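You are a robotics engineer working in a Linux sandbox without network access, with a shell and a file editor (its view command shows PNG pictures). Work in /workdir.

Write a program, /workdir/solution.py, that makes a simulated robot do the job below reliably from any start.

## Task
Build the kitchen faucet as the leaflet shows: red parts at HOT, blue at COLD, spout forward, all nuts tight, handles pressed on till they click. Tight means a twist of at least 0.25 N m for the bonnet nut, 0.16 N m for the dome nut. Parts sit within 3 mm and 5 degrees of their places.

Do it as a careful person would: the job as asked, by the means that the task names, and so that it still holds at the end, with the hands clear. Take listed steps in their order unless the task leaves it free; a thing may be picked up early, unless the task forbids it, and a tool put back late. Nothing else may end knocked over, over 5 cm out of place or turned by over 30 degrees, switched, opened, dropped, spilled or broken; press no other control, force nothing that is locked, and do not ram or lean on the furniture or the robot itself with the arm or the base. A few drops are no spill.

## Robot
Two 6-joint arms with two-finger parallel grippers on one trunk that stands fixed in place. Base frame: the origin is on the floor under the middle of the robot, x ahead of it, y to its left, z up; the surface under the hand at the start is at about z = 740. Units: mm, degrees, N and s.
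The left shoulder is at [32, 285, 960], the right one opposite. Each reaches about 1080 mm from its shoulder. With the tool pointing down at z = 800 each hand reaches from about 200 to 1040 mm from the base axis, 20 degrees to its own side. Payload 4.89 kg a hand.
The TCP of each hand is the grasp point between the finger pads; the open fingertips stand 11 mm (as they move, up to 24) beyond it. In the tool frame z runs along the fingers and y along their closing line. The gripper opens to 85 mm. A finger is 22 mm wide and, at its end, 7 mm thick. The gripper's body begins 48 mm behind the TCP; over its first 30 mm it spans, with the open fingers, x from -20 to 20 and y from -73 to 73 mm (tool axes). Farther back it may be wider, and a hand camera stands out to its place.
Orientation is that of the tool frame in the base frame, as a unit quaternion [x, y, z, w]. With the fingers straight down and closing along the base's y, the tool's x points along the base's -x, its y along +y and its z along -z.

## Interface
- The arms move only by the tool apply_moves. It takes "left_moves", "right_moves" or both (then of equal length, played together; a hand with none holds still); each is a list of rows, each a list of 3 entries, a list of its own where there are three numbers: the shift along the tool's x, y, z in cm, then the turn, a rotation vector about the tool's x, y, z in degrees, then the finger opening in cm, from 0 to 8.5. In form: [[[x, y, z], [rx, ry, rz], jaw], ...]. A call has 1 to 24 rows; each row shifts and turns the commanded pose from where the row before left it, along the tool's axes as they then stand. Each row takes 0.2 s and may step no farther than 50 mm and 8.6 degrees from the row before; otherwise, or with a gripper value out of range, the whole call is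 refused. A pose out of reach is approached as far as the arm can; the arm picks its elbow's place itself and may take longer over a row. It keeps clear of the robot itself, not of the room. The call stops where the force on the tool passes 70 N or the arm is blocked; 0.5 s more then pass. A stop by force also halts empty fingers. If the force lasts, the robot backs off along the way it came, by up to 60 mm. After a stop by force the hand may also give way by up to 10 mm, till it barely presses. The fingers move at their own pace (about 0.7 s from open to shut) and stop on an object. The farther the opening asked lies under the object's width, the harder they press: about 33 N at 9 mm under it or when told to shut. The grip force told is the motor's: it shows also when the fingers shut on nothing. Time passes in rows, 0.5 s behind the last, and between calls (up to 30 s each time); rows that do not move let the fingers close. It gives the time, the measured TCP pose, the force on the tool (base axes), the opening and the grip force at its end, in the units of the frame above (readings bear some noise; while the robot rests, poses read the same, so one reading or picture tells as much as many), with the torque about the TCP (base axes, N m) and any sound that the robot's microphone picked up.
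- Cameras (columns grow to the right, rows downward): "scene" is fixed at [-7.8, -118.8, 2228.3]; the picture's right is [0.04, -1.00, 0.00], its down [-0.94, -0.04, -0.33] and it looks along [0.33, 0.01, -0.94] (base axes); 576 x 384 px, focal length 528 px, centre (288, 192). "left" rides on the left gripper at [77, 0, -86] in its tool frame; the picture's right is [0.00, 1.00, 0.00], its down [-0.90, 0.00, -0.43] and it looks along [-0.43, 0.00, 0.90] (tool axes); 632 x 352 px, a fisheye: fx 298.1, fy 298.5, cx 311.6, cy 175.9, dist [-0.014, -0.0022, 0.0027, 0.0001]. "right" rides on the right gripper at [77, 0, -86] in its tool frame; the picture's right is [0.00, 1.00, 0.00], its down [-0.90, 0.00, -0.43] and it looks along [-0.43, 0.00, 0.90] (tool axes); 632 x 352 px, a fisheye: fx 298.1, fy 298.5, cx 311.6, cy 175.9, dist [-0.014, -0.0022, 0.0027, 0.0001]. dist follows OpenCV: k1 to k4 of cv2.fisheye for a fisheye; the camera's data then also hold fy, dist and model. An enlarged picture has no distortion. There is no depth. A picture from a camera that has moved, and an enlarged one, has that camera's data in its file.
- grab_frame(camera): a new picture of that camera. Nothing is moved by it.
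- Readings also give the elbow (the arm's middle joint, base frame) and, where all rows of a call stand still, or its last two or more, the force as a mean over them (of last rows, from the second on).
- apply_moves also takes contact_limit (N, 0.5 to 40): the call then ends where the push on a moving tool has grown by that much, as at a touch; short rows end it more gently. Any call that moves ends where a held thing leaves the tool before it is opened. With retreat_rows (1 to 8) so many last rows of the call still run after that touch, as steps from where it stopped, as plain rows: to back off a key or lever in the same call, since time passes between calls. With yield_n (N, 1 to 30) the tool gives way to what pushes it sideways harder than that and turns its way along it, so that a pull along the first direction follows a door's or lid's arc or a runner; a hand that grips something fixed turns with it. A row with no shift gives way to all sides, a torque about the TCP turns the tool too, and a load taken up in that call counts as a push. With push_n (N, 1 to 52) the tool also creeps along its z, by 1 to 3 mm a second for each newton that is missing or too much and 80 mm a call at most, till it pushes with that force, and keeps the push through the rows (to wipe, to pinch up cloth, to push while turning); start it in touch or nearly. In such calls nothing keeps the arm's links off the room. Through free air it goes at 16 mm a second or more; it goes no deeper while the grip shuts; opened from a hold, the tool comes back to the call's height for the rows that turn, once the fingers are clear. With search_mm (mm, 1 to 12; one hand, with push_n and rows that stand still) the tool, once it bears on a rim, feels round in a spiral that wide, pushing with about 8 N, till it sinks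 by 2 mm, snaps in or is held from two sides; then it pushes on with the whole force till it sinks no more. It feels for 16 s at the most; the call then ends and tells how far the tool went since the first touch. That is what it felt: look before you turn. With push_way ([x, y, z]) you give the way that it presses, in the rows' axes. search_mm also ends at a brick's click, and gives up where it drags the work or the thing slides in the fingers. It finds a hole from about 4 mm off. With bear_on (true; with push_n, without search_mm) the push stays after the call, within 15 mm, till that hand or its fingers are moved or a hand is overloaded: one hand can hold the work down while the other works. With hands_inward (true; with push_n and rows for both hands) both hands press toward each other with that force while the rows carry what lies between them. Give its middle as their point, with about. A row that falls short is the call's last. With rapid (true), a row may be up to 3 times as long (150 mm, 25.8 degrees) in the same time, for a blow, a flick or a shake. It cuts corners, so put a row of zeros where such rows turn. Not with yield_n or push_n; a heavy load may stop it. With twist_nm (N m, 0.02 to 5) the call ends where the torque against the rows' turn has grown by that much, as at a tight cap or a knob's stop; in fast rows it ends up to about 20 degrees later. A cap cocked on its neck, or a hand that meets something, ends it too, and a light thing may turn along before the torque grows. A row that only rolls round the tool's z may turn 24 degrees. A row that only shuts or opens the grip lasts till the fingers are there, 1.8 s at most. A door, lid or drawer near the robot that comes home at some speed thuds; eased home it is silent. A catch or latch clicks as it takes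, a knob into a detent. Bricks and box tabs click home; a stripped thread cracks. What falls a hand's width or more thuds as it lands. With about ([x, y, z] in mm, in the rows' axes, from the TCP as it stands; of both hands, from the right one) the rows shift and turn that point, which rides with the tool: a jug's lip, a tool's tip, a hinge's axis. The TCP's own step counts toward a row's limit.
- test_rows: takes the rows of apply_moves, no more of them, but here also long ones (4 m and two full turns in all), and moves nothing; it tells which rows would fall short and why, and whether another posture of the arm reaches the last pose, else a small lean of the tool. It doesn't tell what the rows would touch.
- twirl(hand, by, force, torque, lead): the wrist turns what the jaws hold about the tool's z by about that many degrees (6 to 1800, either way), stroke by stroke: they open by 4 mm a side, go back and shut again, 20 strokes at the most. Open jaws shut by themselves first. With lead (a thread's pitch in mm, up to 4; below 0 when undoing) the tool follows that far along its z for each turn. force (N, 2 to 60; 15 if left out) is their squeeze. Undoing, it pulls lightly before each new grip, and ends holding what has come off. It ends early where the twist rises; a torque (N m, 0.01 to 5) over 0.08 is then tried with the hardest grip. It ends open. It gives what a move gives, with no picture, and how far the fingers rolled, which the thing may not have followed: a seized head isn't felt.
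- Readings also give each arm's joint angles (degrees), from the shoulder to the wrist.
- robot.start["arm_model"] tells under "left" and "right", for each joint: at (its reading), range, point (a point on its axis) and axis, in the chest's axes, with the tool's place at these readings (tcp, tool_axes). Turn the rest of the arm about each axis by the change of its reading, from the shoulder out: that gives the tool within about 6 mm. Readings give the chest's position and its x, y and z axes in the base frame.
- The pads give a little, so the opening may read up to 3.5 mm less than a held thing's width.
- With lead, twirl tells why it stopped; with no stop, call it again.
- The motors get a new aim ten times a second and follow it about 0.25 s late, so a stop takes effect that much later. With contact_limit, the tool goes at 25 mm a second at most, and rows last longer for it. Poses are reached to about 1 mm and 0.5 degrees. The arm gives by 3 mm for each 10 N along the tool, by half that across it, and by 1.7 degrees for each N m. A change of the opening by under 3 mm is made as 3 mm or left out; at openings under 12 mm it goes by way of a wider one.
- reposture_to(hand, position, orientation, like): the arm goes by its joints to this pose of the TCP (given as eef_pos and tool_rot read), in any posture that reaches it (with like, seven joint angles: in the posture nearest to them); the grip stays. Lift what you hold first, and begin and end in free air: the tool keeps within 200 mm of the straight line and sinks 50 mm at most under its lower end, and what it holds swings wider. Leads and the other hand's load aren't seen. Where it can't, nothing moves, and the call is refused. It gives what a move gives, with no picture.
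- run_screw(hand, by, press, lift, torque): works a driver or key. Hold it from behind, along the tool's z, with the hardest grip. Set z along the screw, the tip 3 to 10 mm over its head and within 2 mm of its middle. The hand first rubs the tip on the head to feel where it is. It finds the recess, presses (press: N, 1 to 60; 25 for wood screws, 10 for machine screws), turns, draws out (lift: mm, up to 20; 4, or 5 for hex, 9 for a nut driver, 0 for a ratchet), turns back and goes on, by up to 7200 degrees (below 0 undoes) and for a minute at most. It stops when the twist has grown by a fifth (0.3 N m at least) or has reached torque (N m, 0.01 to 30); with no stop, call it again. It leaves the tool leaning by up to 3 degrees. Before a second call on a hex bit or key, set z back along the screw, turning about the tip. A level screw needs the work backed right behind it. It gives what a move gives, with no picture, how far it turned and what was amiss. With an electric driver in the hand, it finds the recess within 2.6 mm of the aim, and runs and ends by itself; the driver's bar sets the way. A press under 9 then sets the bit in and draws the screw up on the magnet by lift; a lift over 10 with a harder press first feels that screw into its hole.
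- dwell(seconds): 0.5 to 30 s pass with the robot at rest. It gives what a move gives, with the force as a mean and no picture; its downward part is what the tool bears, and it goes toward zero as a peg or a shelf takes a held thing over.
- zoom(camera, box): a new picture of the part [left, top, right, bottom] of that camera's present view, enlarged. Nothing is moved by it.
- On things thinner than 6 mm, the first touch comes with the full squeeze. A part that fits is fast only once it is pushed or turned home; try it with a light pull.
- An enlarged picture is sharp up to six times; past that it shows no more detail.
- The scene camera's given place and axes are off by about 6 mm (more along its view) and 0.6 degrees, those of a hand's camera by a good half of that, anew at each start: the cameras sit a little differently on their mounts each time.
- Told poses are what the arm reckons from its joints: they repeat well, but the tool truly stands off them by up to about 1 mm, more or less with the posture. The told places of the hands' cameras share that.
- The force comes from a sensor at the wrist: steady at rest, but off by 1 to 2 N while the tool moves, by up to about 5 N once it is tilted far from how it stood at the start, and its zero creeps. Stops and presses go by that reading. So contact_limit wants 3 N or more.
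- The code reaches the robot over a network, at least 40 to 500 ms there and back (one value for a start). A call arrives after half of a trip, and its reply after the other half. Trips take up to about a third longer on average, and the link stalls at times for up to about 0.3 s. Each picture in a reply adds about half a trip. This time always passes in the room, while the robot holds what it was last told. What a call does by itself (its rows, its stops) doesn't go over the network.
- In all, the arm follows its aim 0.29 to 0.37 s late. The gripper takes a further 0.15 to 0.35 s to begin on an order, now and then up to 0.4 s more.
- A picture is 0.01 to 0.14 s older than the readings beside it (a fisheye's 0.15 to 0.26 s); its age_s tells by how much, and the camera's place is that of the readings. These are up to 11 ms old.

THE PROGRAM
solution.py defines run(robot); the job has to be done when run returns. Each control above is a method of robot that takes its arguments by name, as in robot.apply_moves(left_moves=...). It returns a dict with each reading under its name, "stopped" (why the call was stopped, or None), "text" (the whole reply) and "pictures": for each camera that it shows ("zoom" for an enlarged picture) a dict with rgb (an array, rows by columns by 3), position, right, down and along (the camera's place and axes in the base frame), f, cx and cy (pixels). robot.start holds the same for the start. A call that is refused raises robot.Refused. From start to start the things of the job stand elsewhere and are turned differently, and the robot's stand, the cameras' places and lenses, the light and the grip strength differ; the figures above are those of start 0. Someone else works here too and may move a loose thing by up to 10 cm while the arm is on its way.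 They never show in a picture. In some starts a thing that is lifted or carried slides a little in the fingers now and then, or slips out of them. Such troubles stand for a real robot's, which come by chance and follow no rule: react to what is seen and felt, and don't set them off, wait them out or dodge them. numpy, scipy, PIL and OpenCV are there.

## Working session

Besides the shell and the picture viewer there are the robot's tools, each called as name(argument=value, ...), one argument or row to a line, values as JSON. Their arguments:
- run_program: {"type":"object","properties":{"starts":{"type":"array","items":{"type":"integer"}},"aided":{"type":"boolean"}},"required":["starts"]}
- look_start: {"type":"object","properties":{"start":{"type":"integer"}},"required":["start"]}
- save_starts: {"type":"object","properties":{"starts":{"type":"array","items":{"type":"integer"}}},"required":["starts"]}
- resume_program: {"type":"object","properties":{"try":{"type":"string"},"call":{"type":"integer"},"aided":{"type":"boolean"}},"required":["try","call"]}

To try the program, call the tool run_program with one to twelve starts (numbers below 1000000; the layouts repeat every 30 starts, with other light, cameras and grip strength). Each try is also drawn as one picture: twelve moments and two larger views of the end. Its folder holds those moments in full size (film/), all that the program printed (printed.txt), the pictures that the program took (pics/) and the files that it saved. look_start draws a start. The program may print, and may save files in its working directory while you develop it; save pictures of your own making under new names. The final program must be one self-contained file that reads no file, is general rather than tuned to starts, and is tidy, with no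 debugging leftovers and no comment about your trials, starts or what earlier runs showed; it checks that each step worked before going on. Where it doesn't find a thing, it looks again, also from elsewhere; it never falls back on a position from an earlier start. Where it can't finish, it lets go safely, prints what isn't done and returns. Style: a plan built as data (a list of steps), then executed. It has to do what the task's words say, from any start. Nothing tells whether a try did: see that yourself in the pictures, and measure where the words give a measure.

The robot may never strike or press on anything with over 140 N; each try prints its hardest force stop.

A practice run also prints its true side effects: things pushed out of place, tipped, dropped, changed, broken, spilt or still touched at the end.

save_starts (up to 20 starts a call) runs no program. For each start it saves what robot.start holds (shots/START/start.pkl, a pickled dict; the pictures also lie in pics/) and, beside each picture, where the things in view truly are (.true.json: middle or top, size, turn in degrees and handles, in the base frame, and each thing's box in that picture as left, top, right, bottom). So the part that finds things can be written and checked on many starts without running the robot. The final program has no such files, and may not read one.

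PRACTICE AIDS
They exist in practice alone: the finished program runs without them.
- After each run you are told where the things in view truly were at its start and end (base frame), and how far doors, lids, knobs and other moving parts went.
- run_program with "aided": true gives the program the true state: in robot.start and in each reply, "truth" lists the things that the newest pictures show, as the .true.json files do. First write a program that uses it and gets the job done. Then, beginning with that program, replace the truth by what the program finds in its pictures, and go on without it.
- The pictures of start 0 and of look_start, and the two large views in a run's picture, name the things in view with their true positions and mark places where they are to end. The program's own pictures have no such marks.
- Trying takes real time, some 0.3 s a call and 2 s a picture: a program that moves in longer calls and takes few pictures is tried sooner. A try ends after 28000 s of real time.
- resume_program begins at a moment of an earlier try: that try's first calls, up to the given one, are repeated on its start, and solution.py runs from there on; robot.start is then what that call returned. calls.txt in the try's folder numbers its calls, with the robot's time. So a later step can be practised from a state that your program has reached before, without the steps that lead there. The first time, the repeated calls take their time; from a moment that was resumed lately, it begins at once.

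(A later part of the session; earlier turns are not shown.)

run_program(
  starts=[330,331,332,333,334,335,337,338,340,341,342,354],
)

```text
start 330: the program ran to its end; ended at 1272 s after 686 calls; force stops 0; side effects: none; picture: runs/044_start330/film.png
truly, at the start (base frame, mm): faucet body middle [550.0, -6.0, 789.0], turned -92.0 degrees; seat washer middle [649.0, 276.0, 743.0], turned 86.0 degrees; hot cartridge middle [448.0, -299.0, 763.0], turned 35.0 degrees; valve cover middle [539.0, 249.0, 758.0], turned -104.0 degrees; seat washer middle [422.0, -232.0, 743.0], turned -57.0 degrees; cold cartridge middle [433.0, 389.0, 763.0], turned -40.0 degrees; valve cover middle [737.0, -255.0, 758.0], turned 166.0 degrees; slip ring middle [386.0, 95.0, 757.0], turned -90.0 degrees; swing spout middle [669.0, -508.0, 775.0], turned 0.0 degrees; slip ring middle [386.0, 25.0, 757.0], turned -90.0 degrees; bonnet nut middle [386.0, 233.0, 747.0], turned -74.0 degrees; hot handle middle [368.0, -357.0, 753.0], turned -131.0 degrees; bonnet nut middle [356.0, -142.0, 747.0], turned -54.0 degrees; cold handle middle [444.0, 307.0, 753.0], turned -100.0 degrees; dome nut middle [675.0, 349.0, 751.0], turned -85.0 degrees; leaflet middle [783.0, 32.0, 873.0], turned -88.0 degrees
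truly, at the end (base frame, mm): faucet body middle [550.0, -6.0, 789.0], turned -92.0 degrees; seat washer middle [553.0, 94.0, 797.0], turned 64.0 degrees; hot cartridge middle [553.0, 94.0, 823.0], turned 77.0 degrees; valve cover middle [553.0, 93.0, 808.0], turned -46.0 degrees; seat washer middle [547.0, -106.0, 797.0], turned -38.0 degrees; cold cartridge middle [547.0, -106.0, 823.0], turned -86.0 degrees; valve cover middle [547.0, -106.0, 808.0], turned 134.0 degrees; slip ring middle [550.0, -6.0, 827.0], turned -121.0 degrees; swing spout middle [470.0, -5.0, 830.0], turned -91.0 degrees; slip ring middle [550.0, -7.0, 792.0], turned -73.0 degrees; bonnet nut middle [553.0, 94.0, 812.0], turned -104.0 degrees; hot handle middle [553.0, 94.0, 845.0], turned -88.0 degrees; bonnet nut middle [547.0, -106.0, 812.0], turned -71.0 degrees; cold handle middle [547.0, -106.0, 845.0], turned -146.0 degrees; dome nut middle [550.0, -6.0, 840.0], turned -115.0 degrees; spout rest middle [620.0, -428.0, 763.0], turned -105.0 degrees
The faucet is built.

start 331: the program ran to its end; ended at 1406 s after 832 calls; force stops 0; side effects: none; picture: runs/044_start331/film.png
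truly, at the start (base frame, mm): faucet body middle [515.0, 100.0, 789.0], turned -90.0 degrees; seat washer middle [352.0, 426.0, 743.0], turned 96.0 degrees; hot cartridge middle [630.0, -205.0, 763.0], turned 61.0 degrees; valve cover middle [451.0, 528.0, 758.0], turned 106.0 degrees; seat washer middle [516.0, -146.0, 743.0], turned -146.0 degrees; cold cartridge middle [389.0, 101.0, 763.0], turned 150.0 degrees; valve cover middle [660.0, -66.0, 758.0], turned 164.0 degrees; slip ring middle [305.0, 168.0, 757.0], turned -85.0 degrees; swing spout middle [358.0, -317.0, 775.0], turned -72.0 degrees; slip ring middle [311.0, 98.0, 757.0], turned -85.0 degrees; bonnet nut middle [502.0, 356.0, 747.0], turned -47.0 degrees; hot handle middle [335.0, -184.0, 753.0], turned -61.0 degrees; bonnet nut middle [309.0, -78.0, 747.0], turned -133.0 degrees; cold handle middle [421.0, 414.0, 753.0], turned 17.0 degrees; dome nut middle [522.0, 438.0, 751.0], turned 104.0 degrees; leaflet middle [767.0, 207.0, 873.0], turned -78.0 degrees
truly, at the end (base frame, mm): faucet body middle [515.0, 100.0, 789.0], turned -90.0 degrees; seat washer middle [516.0, 200.0, 797.0], turned 40.0 degrees; hot cartridge middle [515.0, 200.0, 823.0], turned 90.0 degrees; valve cover middle [515.0, 201.0, 808.0], turned -148.0 degrees; seat washer middle [515.0, 0.0, 797.0], turned -128.0 degrees; cold cartridge middle [516.0, 0.0, 823.0], turned 150.0 degrees; valve cover middle [515.0, -1.0, 808.0], turned 14.0 degrees; slip ring middle [515.0, 100.0, 827.0], turned -90.0 degrees; swing spout middle [436.0, 100.0, 830.0], turned -90.0 degrees; slip ring middle [516.0, 100.0, 792.0], turned -74.0 degrees; bonnet nut middle [515.0, 200.0, 812.0], turned -56.0 degrees; hot handle middle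 [515.0, 200.0, 845.0], turned -31.0 degrees; bonnet nut middle [515.0, 0.0, 812.0], turned -148.0 degrees; cold handle middle [516.0, 0.0, 845.0], turned -27.0 degrees; dome nut middle [515.0, 100.0, 840.0], turned 63.0 degrees; spout rest middle [460.0, -305.0, 763.0], turned -66.0 degrees
mount the bonnet nut at HOT: the bonnet nut is no longer where it was seen
The faucet is built.

start 332: the program ran to its end; ended at 1419 s after 831 calls; force stops 0; side effects: none; picture: runs/044_start332/film.png
truly, at the start (base frame, mm): faucet body middle [544.0, 71.0, 789.0], turned -90.0 degrees; seat washer middle [451.0, 328.0, 743.0], turned -144.0 degrees; hot cartridge middle [363.0, -111.0, 763.0], turned -33.0 degrees; valve cover middle [578.0, 297.0, 758.0], turned -60.0 degrees; seat washer middle [337.0, 176.0, 743.0], turned 167.0 degrees; cold cartridge middle [323.0, 334.0, 763.0], turned -50.0 degrees; valve cover middle [342.0, -179.0, 758.0], turned -32.0 degrees; slip ring middle [370.0, 99.0, 757.0], turned -101.0 degrees; swing spout middle [551.0, -338.0, 766.0], turned -113.0 degrees; slip ring middle [357.0, 31.0, 757.0], turned -101.0 degrees; bonnet nut middle [423.0, 240.0, 747.0], turned -98.0 degrees; hot handle middle [343.0, -343.0, 753.0], turned 12.0 degrees; bonnet nut middle [498.0, -156.0, 747.0], turned -80.0 degrees; cold handle middle [322.0, 263.0, 753.0], turned 76.0 degrees; dome nut middle [562.0, 466.0, 751.0], turned 76.0 degrees; spout rest middle [616.0, -275.0, 763.0], turned -84.0 degrees
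truly, at the end (base frame, mm): faucet body middle [544.0, 71.0, 789.0], turned -90.0 degrees; seat washer middle [544.0, -29.0, 797.0], turned 177.0 degrees; hot cartridge middle [544.0, 172.0, 823.0], turned -2.0 degrees; valve cover middle [544.0, 172.0, 808.0], turned -75.0 degrees; seat washer middle [544.0, 171.0, 797.0], turned -175.0 degrees; cold cartridge middle [545.0, -29.0, 823.0], turned -95.0 degrees; valve cover middle [545.0, -29.0, 808.0], turned -77.0 degrees; slip ring middle [544.0, 71.0, 792.0], turned -105.0 degrees; swing spout middle [464.0, 71.0, 830.0], turned -90.0 degrees; slip ring middle [544.0, 71.0, 827.0], turned -89.0 degrees; bonnet nut middle [544.0, 171.0, 812.0], turned -106.0 degrees; hot handle middle [544.0, 172.0, 845.0], turned 57.0 degrees; bonnet nut middle [544.0, -29.0, 812.0], turned -75.0 degrees; cold handle middle [545.0, -29.0, 845.0], turned 50.0 degrees; dome nut middle [544.0, 71.0, 840.0], turned 36.0 degrees
mount the slip ring at POST: the slip ring slipped out of the left hand
The faucet is built.

start 333: the program ran to its end; ended at 1579 s after 856 calls; force stops 0; side effects: none; picture: runs/044_start333/film.png
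truly, at the start (base frame, mm): faucet body middle [515.0, -50.0, 789.0], turned -90.0 degrees; seat washer middle [388.0, 10.0, 749.0], turned -7.0 degrees; hot cartridge middle [341.0, -334.0, 763.0], turned 176.0 degrees; valve cover middle [680.0, 234.0, 758.0], turned 40.0 degrees; seat washer middle [385.0, 154.0, 747.0], turned 53.0 degrees; cold cartridge middle [463.0, 147.0, 763.0], turned -68.0 degrees; valve cover middle [411.0, -269.0, 758.0], turned 81.0 degrees; slip ring middle [354.0, 59.0, 757.0], turned -86.0 degrees; swing spout middle [521.0, -477.0, 775.0], turned -20.0 degrees; slip ring middle [359.0, -11.0, 757.0], turned -86.0 degrees; bonnet nut middle [485.0, 247.0, 747.0], turned -42.0 degrees; hot handle middle [355.0, -444.0, 753.0], turned 122.0 degrees; bonnet nut middle [348.0, -186.0, 747.0], turned -16.0 degrees; cold handle middle [356.0, 314.0, 753.0], turned -9.0 degrees; dome nut middle [437.0, 359.0, 751.0], turned -92.0 degrees; spout rest middle [595.0, -429.0, 763.0], turned -106.0 degrees
truly, at the end (base frame, mm): faucet body middle [515.0, -50.0, 789.0], turned -90.0 degrees; seat washer middle [515.0, 50.0, 797.0], turned -14.0 degrees; hot cartridge middle [515.0, 50.0, 823.0], turned -139.0 degrees; valve cover middle [516.0, 49.0, 808.0], turned -169.0 degrees; seat washer middle [516.0, -150.0, 797.0], turned 17.0 degrees; cold cartridge middle [515.0, -150.0, 823.0], turned -103.0 degrees; valve cover middle [516.0, -151.0, 808.0], turned -92.0 degrees; slip ring middle [515.0, -50.0, 827.0], turned -91.0 degrees; swing spout middle [436.0, -49.0, 830.0], turned -91.0 degrees; slip ring middle [516.0, -50.0, 792.0], turned -88.0 degrees; bonnet nut middle [515.0, 50.0, 812.0], turned -72.0 degrees; hot handle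 middle [515.0, 50.0, 845.0], turned -178.0 degrees; bonnet nut middle [515.0, -150.0, 812.0], turned -16.0 degrees; cold handle middle [515.0, -150.0, 845.0], turned -54.0 degrees; dome nut middle [515.0, -50.0, 840.0], turned -135.0 degrees; spout rest middle [595.0, -428.0, 763.0], turned -106.0 degrees
mount the valve cover at HOT: the valve cover slipped out of the right hand
The faucet is built.

start 334: the program ran to its end; ended at 1502 s after 700 calls; force stops 0; side effects: none; picture: runs/044_start334/film.png
truly, at the start (base frame, mm): faucet body middle [598.0, -31.0, 789.0], turned -88.0 degrees; seat washer middle [575.0, 169.0, 743.0], turned -144.0 degrees; hot cartridge middle [691.0, -252.0, 763.0], turned 101.0 degrees; valve cover middle [653.0, 205.0, 758.0], turned 169.0 degrees; seat washer middle [453.0, -72.0, 743.0], turned -178.0 degrees; cold cartridge middle [381.0, 373.0, 763.0], turned -108.0 degrees; valve cover middle [343.0, -292.0, 758.0], turned -62.0 degrees; slip ring middle [398.0, 74.0, 757.0], turned -86.0 degrees; swing spout middle [606.0, -357.0, 787.0], turned -112.0 degrees; slip ring middle [403.0, 4.0, 757.0], turned -86.0 degrees; bonnet nut middle [580.0, 205.0, 747.0], turned -103.0 degrees; hot handle middle [352.0, -158.0, 753.0], turned 75.0 degrees; bonnet nut middle [437.0, -191.0, 747.0], turned -8.0 degrees; cold handle middle [376.0, 222.0, 753.0], turned 101.0 degrees; dome nut middle [593.0, 419.0, 751.0], turned -21.0 degrees; spout rest middle [622.0, -325.0, 763.0], turned -95.0 degrees
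truly, at the end (base frame, mm): faucet body middle [598.0, -31.0, 789.0], turned -88.0 degrees; seat washer middle [603.0, -131.0, 797.0], turned 177.0 degrees; hot cartridge middle [594.0, 69.0, 823.0], turned 134.0 degrees; valve cover middle [595.0, 70.0, 808.0], turned 171.0 degrees; seat washer middle [594.0, 70.0, 797.0], turned -174.0 degrees; cold cartridge middle [603.0, -130.0, 823.0], turned -167.0 degrees; valve cover middle [602.0, -131.0, 808.0], turned -165.0 degrees; slip ring middle [598.0, -31.0, 827.0], turned -87.0 degrees; swing spout middle [519.0, -34.0, 830.0], turned -87.0 degrees; slip ring middle [599.0, -31.0, 792.0], turned -84.0 degrees; bonnet nut middle [594.0, 69.0, 812.0], turned -123.0 degrees; hot handle middle [594.0, 69.0, 845.0], turned 92.0 degrees; bonnet nut middle [602.0, -131.0, 812.0], turned -15.0 degrees; cold handle middle [603.0, -130.0, 845.0], turned 75.0 degrees; dome nut middle [598.0, -31.0, 840.0], turned -60.0 degrees; spout rest middle [622.0, -325.0, 763.0], turned -95.0 degrees
The faucet is built.

start 335: the program ran to its end; ended at 1414 s after 721 calls; force stops 0; side effects: none; picture: runs/044_start335/film.png
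truly, at the start (base frame, mm): faucet body middle [460.0, -13.0, 789.0], turned -88.0 degrees; seat washer middle [258.0, -52.0, 754.0], turned -7.0 degrees; hot cartridge middle [516.0, -212.0, 763.0], turned 180.0 degrees; valve cover middle [543.0, 303.0, 758.0], turned -104.0 degrees; seat washer middle [292.0, -395.0, 743.0], turned 177.0 degrees; cold cartridge middle [332.0, 83.0, 763.0], turned 0.0 degrees; valve cover middle [505.0, -288.0, 758.0], turned 88.0 degrees; slip ring middle [239.0, -22.0, 757.0], turned -85.0 degrees; swing spout middle [513.0, -515.0, 774.0], turned -22.0 degrees; slip ring middle [244.0, -92.0, 757.0], turned -85.0 degrees; bonnet nut middle [440.0, 231.0, 747.0], turned 29.0 degrees; hot handle middle [285.0, -317.0, 753.0], turned 98.0 degrees; bonnet nut middle [391.0, -278.0, 747.0], turned -140.0 degrees; cold handle middle [323.0, 347.0, 753.0], turned -147.0 degrees; dome nut middle [390.0, 348.0, 751.0], turned -99.0 degrees; spout rest middle [552.0, -422.0, 763.0], turned -98.0 degrees
truly, at the end (base frame, mm): faucet body middle [460.0, -13.0, 789.0], turned -88.0 degrees; seat washer middle [457.0, 87.0, 797.0], turned 43.0 degrees; hot cartridge middle [457.0, 87.0, 823.0], turned -148.0 degrees; valve cover middle [457.0, 87.0, 808.0], turned -147.0 degrees; seat washer middle [464.0, -113.0, 797.0], turned -139.0 degrees; cold cartridge middle [464.0, -112.0, 823.0], turned -28.0 degrees; valve cover middle [464.0, -112.0, 808.0], turned -60.0 degrees; slip ring middle [461.0, -13.0, 792.0], turned -67.0 degrees; swing spout middle [381.0, -16.0, 830.0], turned -88.0 degrees; slip ring middle [460.0, -13.0, 827.0], turned -117.0 degrees; bonnet nut middle [457.0, 87.0, 812.0], turned 1.0 degrees; hot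 handle middle [457.0, 87.0, 845.0], turned 145.0 degrees; bonnet nut middle [464.0, -113.0, 812.0], turned -136.0 degrees; cold handle middle [464.0, -112.0, 845.0], turned 155.0 degrees; dome nut middle [460.0, -13.0, 840.0], turned -137.0 degrees; spout rest middle [552.0, -422.0, 763.0], turned -98.0 degrees
The faucet is built.

start 337: the program ran to its end; ended at 1887 s after 862 calls; force stops 0; side effects: none; picture: runs/044_start337/film.png
truly, at the start (base frame, mm): faucet body middle [499.0, 100.0, 789.0], turned -88.0 degrees; seat washer middle [299.0, 220.0, 748.0], turned -11.0 degrees; hot cartridge middle [226.0, -80.0, 763.0], turned -169.0 degrees; valve cover middle [639.0, 313.0, 758.0], turned -176.0 degrees; seat washer middle [366.0, 125.0, 747.0], turned 65.0 degrees; cold cartridge middle [314.0, 318.0, 763.0], turned 169.0 degrees; valve cover middle [537.0, -129.0, 758.0], turned 92.0 degrees; slip ring middle [326.0, 123.0, 757.0], turned -89.0 degrees; swing spout middle [527.0, -283.0, 783.0], turned 143.0 degrees; slip ring middle [328.0, 53.0, 757.0], turned -89.0 degrees; bonnet nut middle [402.0, 329.0, 747.0], turned 52.0 degrees; hot handle middle [327.0, -96.0, 753.0], turned -173.0 degrees; bonnet nut middle [400.0, -109.0, 747.0], turned 49.0 degrees; cold handle middle [319.0, 414.0, 753.0], turned 6.0 degrees; dome nut middle [388.0, 526.0, 751.0], turned -58.0 degrees; leaflet middle [739.0, -5.0, 873.0], turned -90.0 degrees
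truly, at the end (base frame, mm): faucet body middle [499.0, 100.0, 789.0], turned -88.0 degrees; seat washer middle [503.0, 0.0, 797.0], turned -69.0 degrees; hot cartridge middle [495.0, 200.0, 823.0], turned -120.0 degrees; valve cover middle [495.0, 200.0, 808.0], turned -26.0 degrees; seat washer middle [495.0, 201.0, 797.0], turned 73.0 degrees; cold cartridge middle [504.0, 0.0, 823.0], turned 128.0 degrees; valve cover middle [504.0, 1.0, 808.0], turned 112.0 degrees; slip ring middle [499.0, 100.0, 792.0], turned -88.0 degrees; swing spout middle [420.0, 97.0, 830.0], turned -88.0 degrees; slip ring middle [500.0, 100.0, 827.0], turned -89.0 degrees; bonnet nut middle [495.0, 200.0, 812.0], turned 21.0 degrees; hot handle middle [495.0, 200.0, 845.0], turned -141.0 degrees; bonnet nut middle [503.0, 0.0, 812.0], turned 42.0 degrees; cold handle middle [504.0, 0.0, 845.0], turned -44.0 degrees; dome nut middle [499.0, 100.0, 840.0], turned -112.0 degrees
mount the slip ring at POST: the slip ring is no longer where it was seen
mount the dome nut at POST: the dome nut slipped out of the left hand
The faucet is built.

start 338: the program ran to its end; ended at 1390 s after 722 calls; force stops 0; side effects: none; picture: runs/044_start338/film.png
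truly, at the start (base frame, mm): faucet body middle [706.0, 14.0, 789.0], turned -86.0 degrees; seat washer middle [543.0, 40.0, 743.0], turned 179.0 degrees; hot cartridge middle [532.0, -413.0, 763.0], turned 48.0 degrees; valve cover middle [776.0, 293.0, 758.0], turned 171.0 degrees; seat washer middle [513.0, -152.0, 749.0], turned -81.0 degrees; cold cartridge middle [611.0, 216.0, 763.0], turned 32.0 degrees; valve cover middle [667.0, -209.0, 758.0], turned -63.0 degrees; slip ring middle [457.0, -20.0, 757.0], turned -81.0 degrees; swing spout middle [774.0, -404.0, 772.0], turned -99.0 degrees; slip ring middle [469.0, -89.0, 757.0], turned -81.0 degrees; bonnet nut middle [572.0, 125.0, 747.0], turned 31.0 degrees; hot handle middle [450.0, -242.0, 753.0], turned -91.0 degrees; bonnet nut middle [548.0, -260.0, 747.0], turned -147.0 degrees; cold handle middle [565.0, 322.0, 753.0], turned 135.0 degrees; dome nut middle [789.0, 404.0, 751.0], turned 5.0 degrees; spout rest middle [719.0, -382.0, 763.0], turned -73.0 degrees
truly, at the end (base frame, mm): faucet body middle [706.0, 14.0, 789.0], turned -86.0 degrees; seat washer middle [699.0, 114.0, 797.0], turned -179.0 degrees; hot cartridge middle [699.0, 114.0, 823.0], turned 101.0 degrees; valve cover middle [699.0, 113.0, 808.0], turned 176.0 degrees; seat washer middle [714.0, -85.0, 797.0], turned -75.0 degrees; cold cartridge middle [713.0, -85.0, 823.0], turned 7.0 degrees; valve cover middle [713.0, -85.0, 808.0], turned -59.0 degrees; slip ring middle [706.0, 14.0, 792.0], turned -56.0 degrees; swing spout middle [627.0, 9.0, 830.0], turned -86.0 degrees; slip ring middle [706.0, 14.0, 827.0], turned -85.0 degrees; bonnet nut middle [698.0, 114.0, 812.0], turned 6.0 degrees; hot handle middle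 [699.0, 114.0, 845.0], turned -77.0 degrees; bonnet nut middle [713.0, -85.0, 812.0], turned -141.0 degrees; cold handle middle [713.0, -85.0, 845.0], turned 109.0 degrees; dome nut middle [706.0, 14.0, 840.0], turned -18.0 degrees
The faucet is built.

start 340: the program did not end by itself; ended at 1103 s after 546 calls; force stops 0; side effects: fc spout is still touched; picture: runs/044_start340/film.png
truly, at the start (base frame, mm): faucet body middle [545.0, 16.0, 789.0], turned -92.0 degrees; seat washer middle [398.0, 130.0, 743.0], turned -114.0 degrees; hot cartridge middle [341.0, -407.0, 763.0], turned -41.0 degrees; valve cover middle [501.0, 460.0, 758.0], turned -96.0 degrees; seat washer middle [440.0, 251.0, 743.0], turned -133.0 degrees; cold cartridge middle [323.0, 385.0, 763.0], turned -156.0 degrees; valve cover middle [683.0, -225.0, 758.0], turned 103.0 degrees; slip ring middle [302.0, 151.0, 757.0], turned -89.0 degrees; swing spout middle [489.0, -300.0, 766.0], turned -10.0 degrees; slip ring middle [303.0, 81.0, 757.0], turned -89.0 degrees; bonnet nut middle [595.0, 267.0, 747.0], turned 70.0 degrees; hot handle middle [303.0, -204.0, 753.0], turned -99.0 degrees; bonnet nut middle [334.0, -88.0, 747.0], turned 95.0 degrees; cold handle middle [389.0, 321.0, 753.0], turned -51.0 degrees; dome nut middle [652.0, 359.0, 751.0], turned 143.0 degrees; spout rest middle [493.0, -336.0, 763.0], turned -96.0 degrees
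truly, at the end (base frame, mm): faucet body middle [545.0, 16.0, 789.0], turned -92.0 degrees; seat washer middle [548.0, 116.0, 797.0], turned -107.0 degrees; valve cover middle [549.0, 116.0, 808.0], turned -98.0 degrees; seat washer middle [541.0, -83.0, 797.0], turned -161.0 degrees; cold cartridge middle [541.0, -83.0, 823.0], turned 143.0 degrees; valve cover middle [542.0, -84.0, 808.0], turned 116.0 degrees; slip ring middle [302.0, 151.0, 757.0], turned -89.0 degrees; swing spout middle [467.0, 19.0, 902.0], turned -93.0 degrees; slip ring middle [545.0, 16.0, 792.0], turned -76.0 degrees; bonnet nut middle [548.0, 116.0, 812.0], turned 47.0 degrees; hot handle middle [548.0, 116.0, 845.0], turned -88.0 degrees; bonnet nut middle [541.0, -83.0, 812.0], turned 100.0 degrees; cold handle middle [541.0, -83.0, 845.0], turned -99.0 degrees; dome nut middle [652.0, 359.0, 751.0], turned 143.0 degrees; washer board middle [302.0, 116.0, 747.0], turned -89.0 degrees; leaflet middle [809.0, 60.0, 873.0], turned -85.0 degrees

start 341: the program ran to its end; ended at 1310 s after 684 calls; force stops 0; side effects: none; picture: runs/044_start341/film.png
truly, at the start (base frame, mm): faucet body middle [527.0, -46.0, 789.0], turned -91.0 degrees; seat washer middle [311.0, -129.0, 758.0], turned 36.0 degrees; hot cartridge middle [375.0, -252.0, 763.0], turned -68.0 degrees; valve cover middle [581.0, 185.0, 758.0], turned -169.0 degrees; seat washer middle [403.0, -353.0, 743.0], turned -140.0 degrees; cold cartridge middle [339.0, 224.0, 763.0], turned -64.0 degrees; valve cover middle [492.0, -267.0, 758.0], turned 90.0 degrees; slip ring middle [299.0, -32.0, 757.0], turned -84.0 degrees; swing spout middle [456.0, -535.0, 768.0], turned -85.0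 degrees; slip ring middle [307.0, -101.0, 757.0], turned -83.0 degrees; bonnet nut middle [401.0, 147.0, 747.0], turned 98.0 degrees; hot handle middle [293.0, -398.0, 753.0], turned 172.0 degrees; bonnet nut middle [424.0, -320.0, 747.0], turned -117.0 degrees; cold handle middle [421.0, 225.0, 753.0], turned 16.0 degrees; dome nut middle [456.0, 317.0, 751.0], turned -118.0 degrees; spout rest middle [529.0, -471.0, 763.0], turned -99.0 degrees
truly, at the end (base frame, mm): faucet body middle [527.0, -45.0, 789.0], turned -91.0 degrees; seat washer middle [529.0, 54.0, 797.0], turned 42.0 degrees; hot cartridge middle [530.0, 55.0, 823.0], turned -40.0 degrees; valve cover middle [530.0, 55.0, 808.0], turned 160.0 degrees; seat washer middle [525.0, -145.0, 797.0], turned -99.0 degrees; cold cartridge middle [525.0, -145.0, 823.0], turned -94.0 degrees; valve cover middle [526.0, -145.0, 808.0], turned 119.0 degrees; slip ring middle [528.0, -45.0, 792.0], turned -67.0 degrees; swing spout middle [448.0, -44.0, 830.0], turned -91.0 degrees; slip ring middle [527.0, -46.0, 827.0], turned -120.0 degrees; bonnet nut middle [529.0, 55.0, 812.0], turned 87.0 degrees; hot handle middle [530.0, 55.0, 845.0], turned -130.0 degrees; bonnet nut middle [526.0, -145.0, 812.0], turned -100.0 degrees; cold handle middle [525.0, -145.0, 845.0], turned -15.0 degrees; dome nut middle [527.0, -45.0, 840.0], turned -147.0 degrees; spout rest middle [529.0, -471.0, 763.0], turned -99.0 degrees
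The faucet is built.

start 342: the program ran to its end; ended at 1485 s after 758 calls; force stops 0; side effects: none; picture: runs/044_start342/film.png
truly, at the start (base frame, mm): faucet body middle [506.0, -44.0, 789.0], turned -99.0 degrees; seat washer middle [229.0, 275.0, 743.0], turned 38.0 degrees; hot cartridge middle [500.0, -350.0, 763.0], turned 94.0 degrees; valve cover middle [430.0, 207.0, 758.0], turned -88.0 degrees; seat washer middle [326.0, -100.0, 743.0], turned -128.0 degrees; cold cartridge middle [364.0, 89.0, 763.0], turned 146.0 degrees; valve cover middle [639.0, -258.0, 758.0], turned -3.0 degrees; slip ring middle [234.0, -43.0, 757.0], turned -89.0 degrees; swing spout middle [451.0, -518.0, 766.0], turned 107.0 degrees; slip ring middle [236.0, -113.0, 757.0], turned -89.0 degrees; bonnet nut middle [585.0, 193.0, 747.0], turned 140.0 degrees; hot handle middle [250.0, -320.0, 753.0], turned -73.0 degrees; bonnet nut middle [376.0, -302.0, 747.0], turned -86.0 degrees; cold handle middle [319.0, 155.0, 753.0], turned 6.0 degrees; dome nut middle [522.0, 306.0, 751.0], turned -22.0 degrees; leaflet middle [730.0, 39.0, 873.0], turned -91.0 degrees
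truly, at the end (base frame, mm): faucet body middle [506.0, -44.0, 789.0], turned -99.0 degrees; seat washer middle [489.0, -143.0, 797.0], turned 7.0 degrees; hot cartridge middle [522.0, 54.0, 823.0], turned 131.0 degrees; valve cover middle [522.0, 54.0, 808.0], turned -98.0 degrees; seat washer middle [523.0, 55.0, 797.0], turned -131.0 degrees; cold cartridge middle [490.0, -143.0, 823.0], turned 121.0 degrees; valve cover middle [490.0, -143.0, 808.0], turned 18.0 degrees; slip ring middle [507.0, -45.0, 792.0], turned -66.0 degrees; swing spout middle [428.0, -32.0, 830.0], turned -100.0 degrees; slip ring middle [506.0, -45.0, 827.0], turned -108.0 degrees; bonnet nut middle [523.0, 54.0, 812.0], turned 122.0 degrees; hot handle middle [522.0, 54.0, 845.0], turned -38.0 degrees; bonnet nut middle [490.0, -143.0, 812.0], turned -75.0 degrees; cold handle middle [490.0, -143.0, 845.0], turned -19.0 degrees; dome nut middle [506.0, -44.0, 840.0], turned -59.0 degrees; spout rest middle [452.0, -435.0, 763.0], turned -90.0 degrees
The faucet is built.

start 354: the program did not end by itself; ended at 852 s after 396 calls; force stops 1, the hardest at 70 N; side effects: none; picture: runs/044_start354/film.png
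truly, at the start (base frame, mm): faucet body middle [536.0, 110.0, 789.0], turned -87.0 degrees; seat washer middle [389.0, 269.0, 743.0], turned -29.0 degrees; hot cartridge middle [556.0, -121.0, 763.0], turned 114.0 degrees; valve cover middle [544.0, 354.0, 758.0], turned 9.0 degrees; seat washer middle [328.0, -95.0, 758.0], turned -43.0 degrees; cold cartridge middle [456.0, 523.0, 763.0], turned 65.0 degrees; valve cover middle [438.0, -139.0, 758.0], turned -168.0 degrees; slip ring middle [323.0, 140.0, 757.0], turned -86.0 degrees; swing spout middle [535.0, -300.0, 762.0], turned -18.0 degrees; slip ring middle [328.0, 70.0, 757.0], turned -86.0 degrees; bonnet nut middle [470.0, 338.0, 747.0], turned 165.0 degrees; hot handle middle [291.0, -267.0, 753.0], turned -110.0 degrees; bonnet nut middle [344.0, -90.0, 747.0], turned -133.0 degrees; cold handle middle [304.0, 315.0, 753.0], turned -16.0 degrees; dome nut middle [438.0, 462.0, 751.0], turned 28.0 degrees; spout rest middle [528.0, -285.0, 763.0], turned -101.0 degrees
truly, at the end (base frame, mm): faucet body middle [536.0, 110.0, 789.0], turned -87.0 degrees; seat washer middle [532.0, 210.0, 797.0], turned -45.0 degrees; hot cartridge middle [531.0, 210.0, 823.0], turned 144.0 degrees; valve cover middle [544.0, 354.0, 758.0], turned 9.0 degrees; seat washer middle [541.0, 10.0, 797.0], turned -45.0 degrees; cold cartridge middle [541.0, 10.0, 823.0], turned 10.0 degrees; valve cover middle [438.0, -139.0, 758.0], turned -168.0 degrees; slip ring middle [323.0, 140.0, 757.0], turned -86.0 degrees; swing spout middle [535.0, -300.0, 762.0], turned -18.0 degrees; slip ring middle [328.0, 70.0, 757.0], turned -86.0 degrees; bonnet nut middle [531.0, 210.0, 812.0], turned 141.0 degrees; hot handle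 middle [291.0, -267.0, 753.0], turned -110.0 degrees; bonnet nut middle [344.0, -90.0, 747.0], turned -133.0 degrees; cold handle middle [304.0, 315.0, 753.0], turned -16.0 degrees; dome nut middle [438.0, 462.0, 751.0], turned 28.0 degrees; washer board middle [326.0, 105.0, 747.0], turned -86.0 degrees
```

```bash
cd /workdir; for s in 340 354; do echo == $s; ls -la --time-style=full-iso runs/044_start$s | cut -c24-; echo printed:; cat runs/044_start$s/printed.txt | tail -20; tail -n 6 runs/044_start$s/calls.txt | cut -c1-260; ls -la --time-style=full-iso runs/044_start$s/pics | sort -k6,7 | sed -n '2,3p;$p' | cut -c24-; done; for d in runs/044_*; do echo $d $(stat -c %y $d/solution.py | cut -c12-19) $(stat -c %y $d/film.png | cut -c12-19) $(wc -l < $d/calls.txt); done; free -m; nproc; df -h /workdir /tmp | cat
```

```text
== 340

ent    4096 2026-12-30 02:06:19.003835430 +0000 .
ent   12288 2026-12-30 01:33:34.275763621 +0000 ..
ent   11563 1970-01-01 00:00:00.000000000 +0000 calls.txt
ent    4096 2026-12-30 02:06:18.955835429 +0000 film
ent 1601017 1970-01-01 00:00:00.000000000 +0000 film.png
ent   12288 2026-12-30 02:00:27.219822573 +0000 pics
ent       0 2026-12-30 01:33:09.904767574 +0000 printed.txt
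ent   98598 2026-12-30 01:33:09.520501017 +0000 solution.py
printed:
541 1076.0 s apply_moves
542 1076.3 s zoom
543 1077.7 s test_rows
544 1083.4 s apply_moves
545 1088.6 s apply_moves
546 1103.0 s test_rows
t    191 1970-01-01 00:00:00.000000000 +0000 074_zoom.json
t    191 1970-01-01 00:00:00.000000000 +0000 397_zoom.json
t   4096 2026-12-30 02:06:19.003835430 +0000 ..
== 354

ent    4096 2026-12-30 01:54:04.175808573 +0000 .
ent   12288 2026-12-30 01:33:34.275763621 +0000 ..
ent    8243 1970-01-01 00:00:00.000000000 +0000 calls.txt
ent    4096 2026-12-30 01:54:04.083808570 +0000 film
ent 1513942 1970-01-01 00:00:00.000000000 +0000 film.png
ent   12288 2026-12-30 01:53:15.091778539 +0000 pics
ent       0 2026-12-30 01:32:46.351587358 +0000 printed.txt
ent   98598 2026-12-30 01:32:45.902238045 +0000 solution.py
printed:
391 836.8 s apply_moves
392 837.1 s zoom
393 837.6 s test_rows
394 840.0 s apply_moves
395 840.3 s zoom
396 851.9 s test_rows
t    187 1970-01-01 00:00:00.000000000 +0000 156_zoom.json
t    189 1970-01-01 00:00:00.000000000 +0000 105_zoom.json
t   4096 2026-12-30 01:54:04.175808573 +0000 ..
runs/044_start330 01:32:46 00:00:00 686
runs/044_start331 01:33:33 00:00:00 832
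runs/044_start332 01:33:09 00:00:00 831
runs/044_start333 01:33:32 00:00:00 856
runs/044_start334 01:33:34 00:00:00 700
runs/044_start335 01:32:46 00:00:00 721
runs/044_start337 01:32:46 00:00:00 862
runs/044_start338 01:33:06 00:00:00 722
runs/044_start340 01:33:09 00:00:00 546
runs/044_start341 01:33:32 00:00:00 684
runs/044_start342 01:33:08 00:00:00 758
runs/044_start354 01:32:45 00:00:00 396
               total        used        free      shared  buff/cache   available
Mem:            3984         391        3496          13         374        3592
Swap:              0           0           0
2
Filesystem      Size  Used Avail Use% Mounted on
/dev/vda        252G   24G   58G  30% /
/dev/vda        252G   24G   58G  30% /
```

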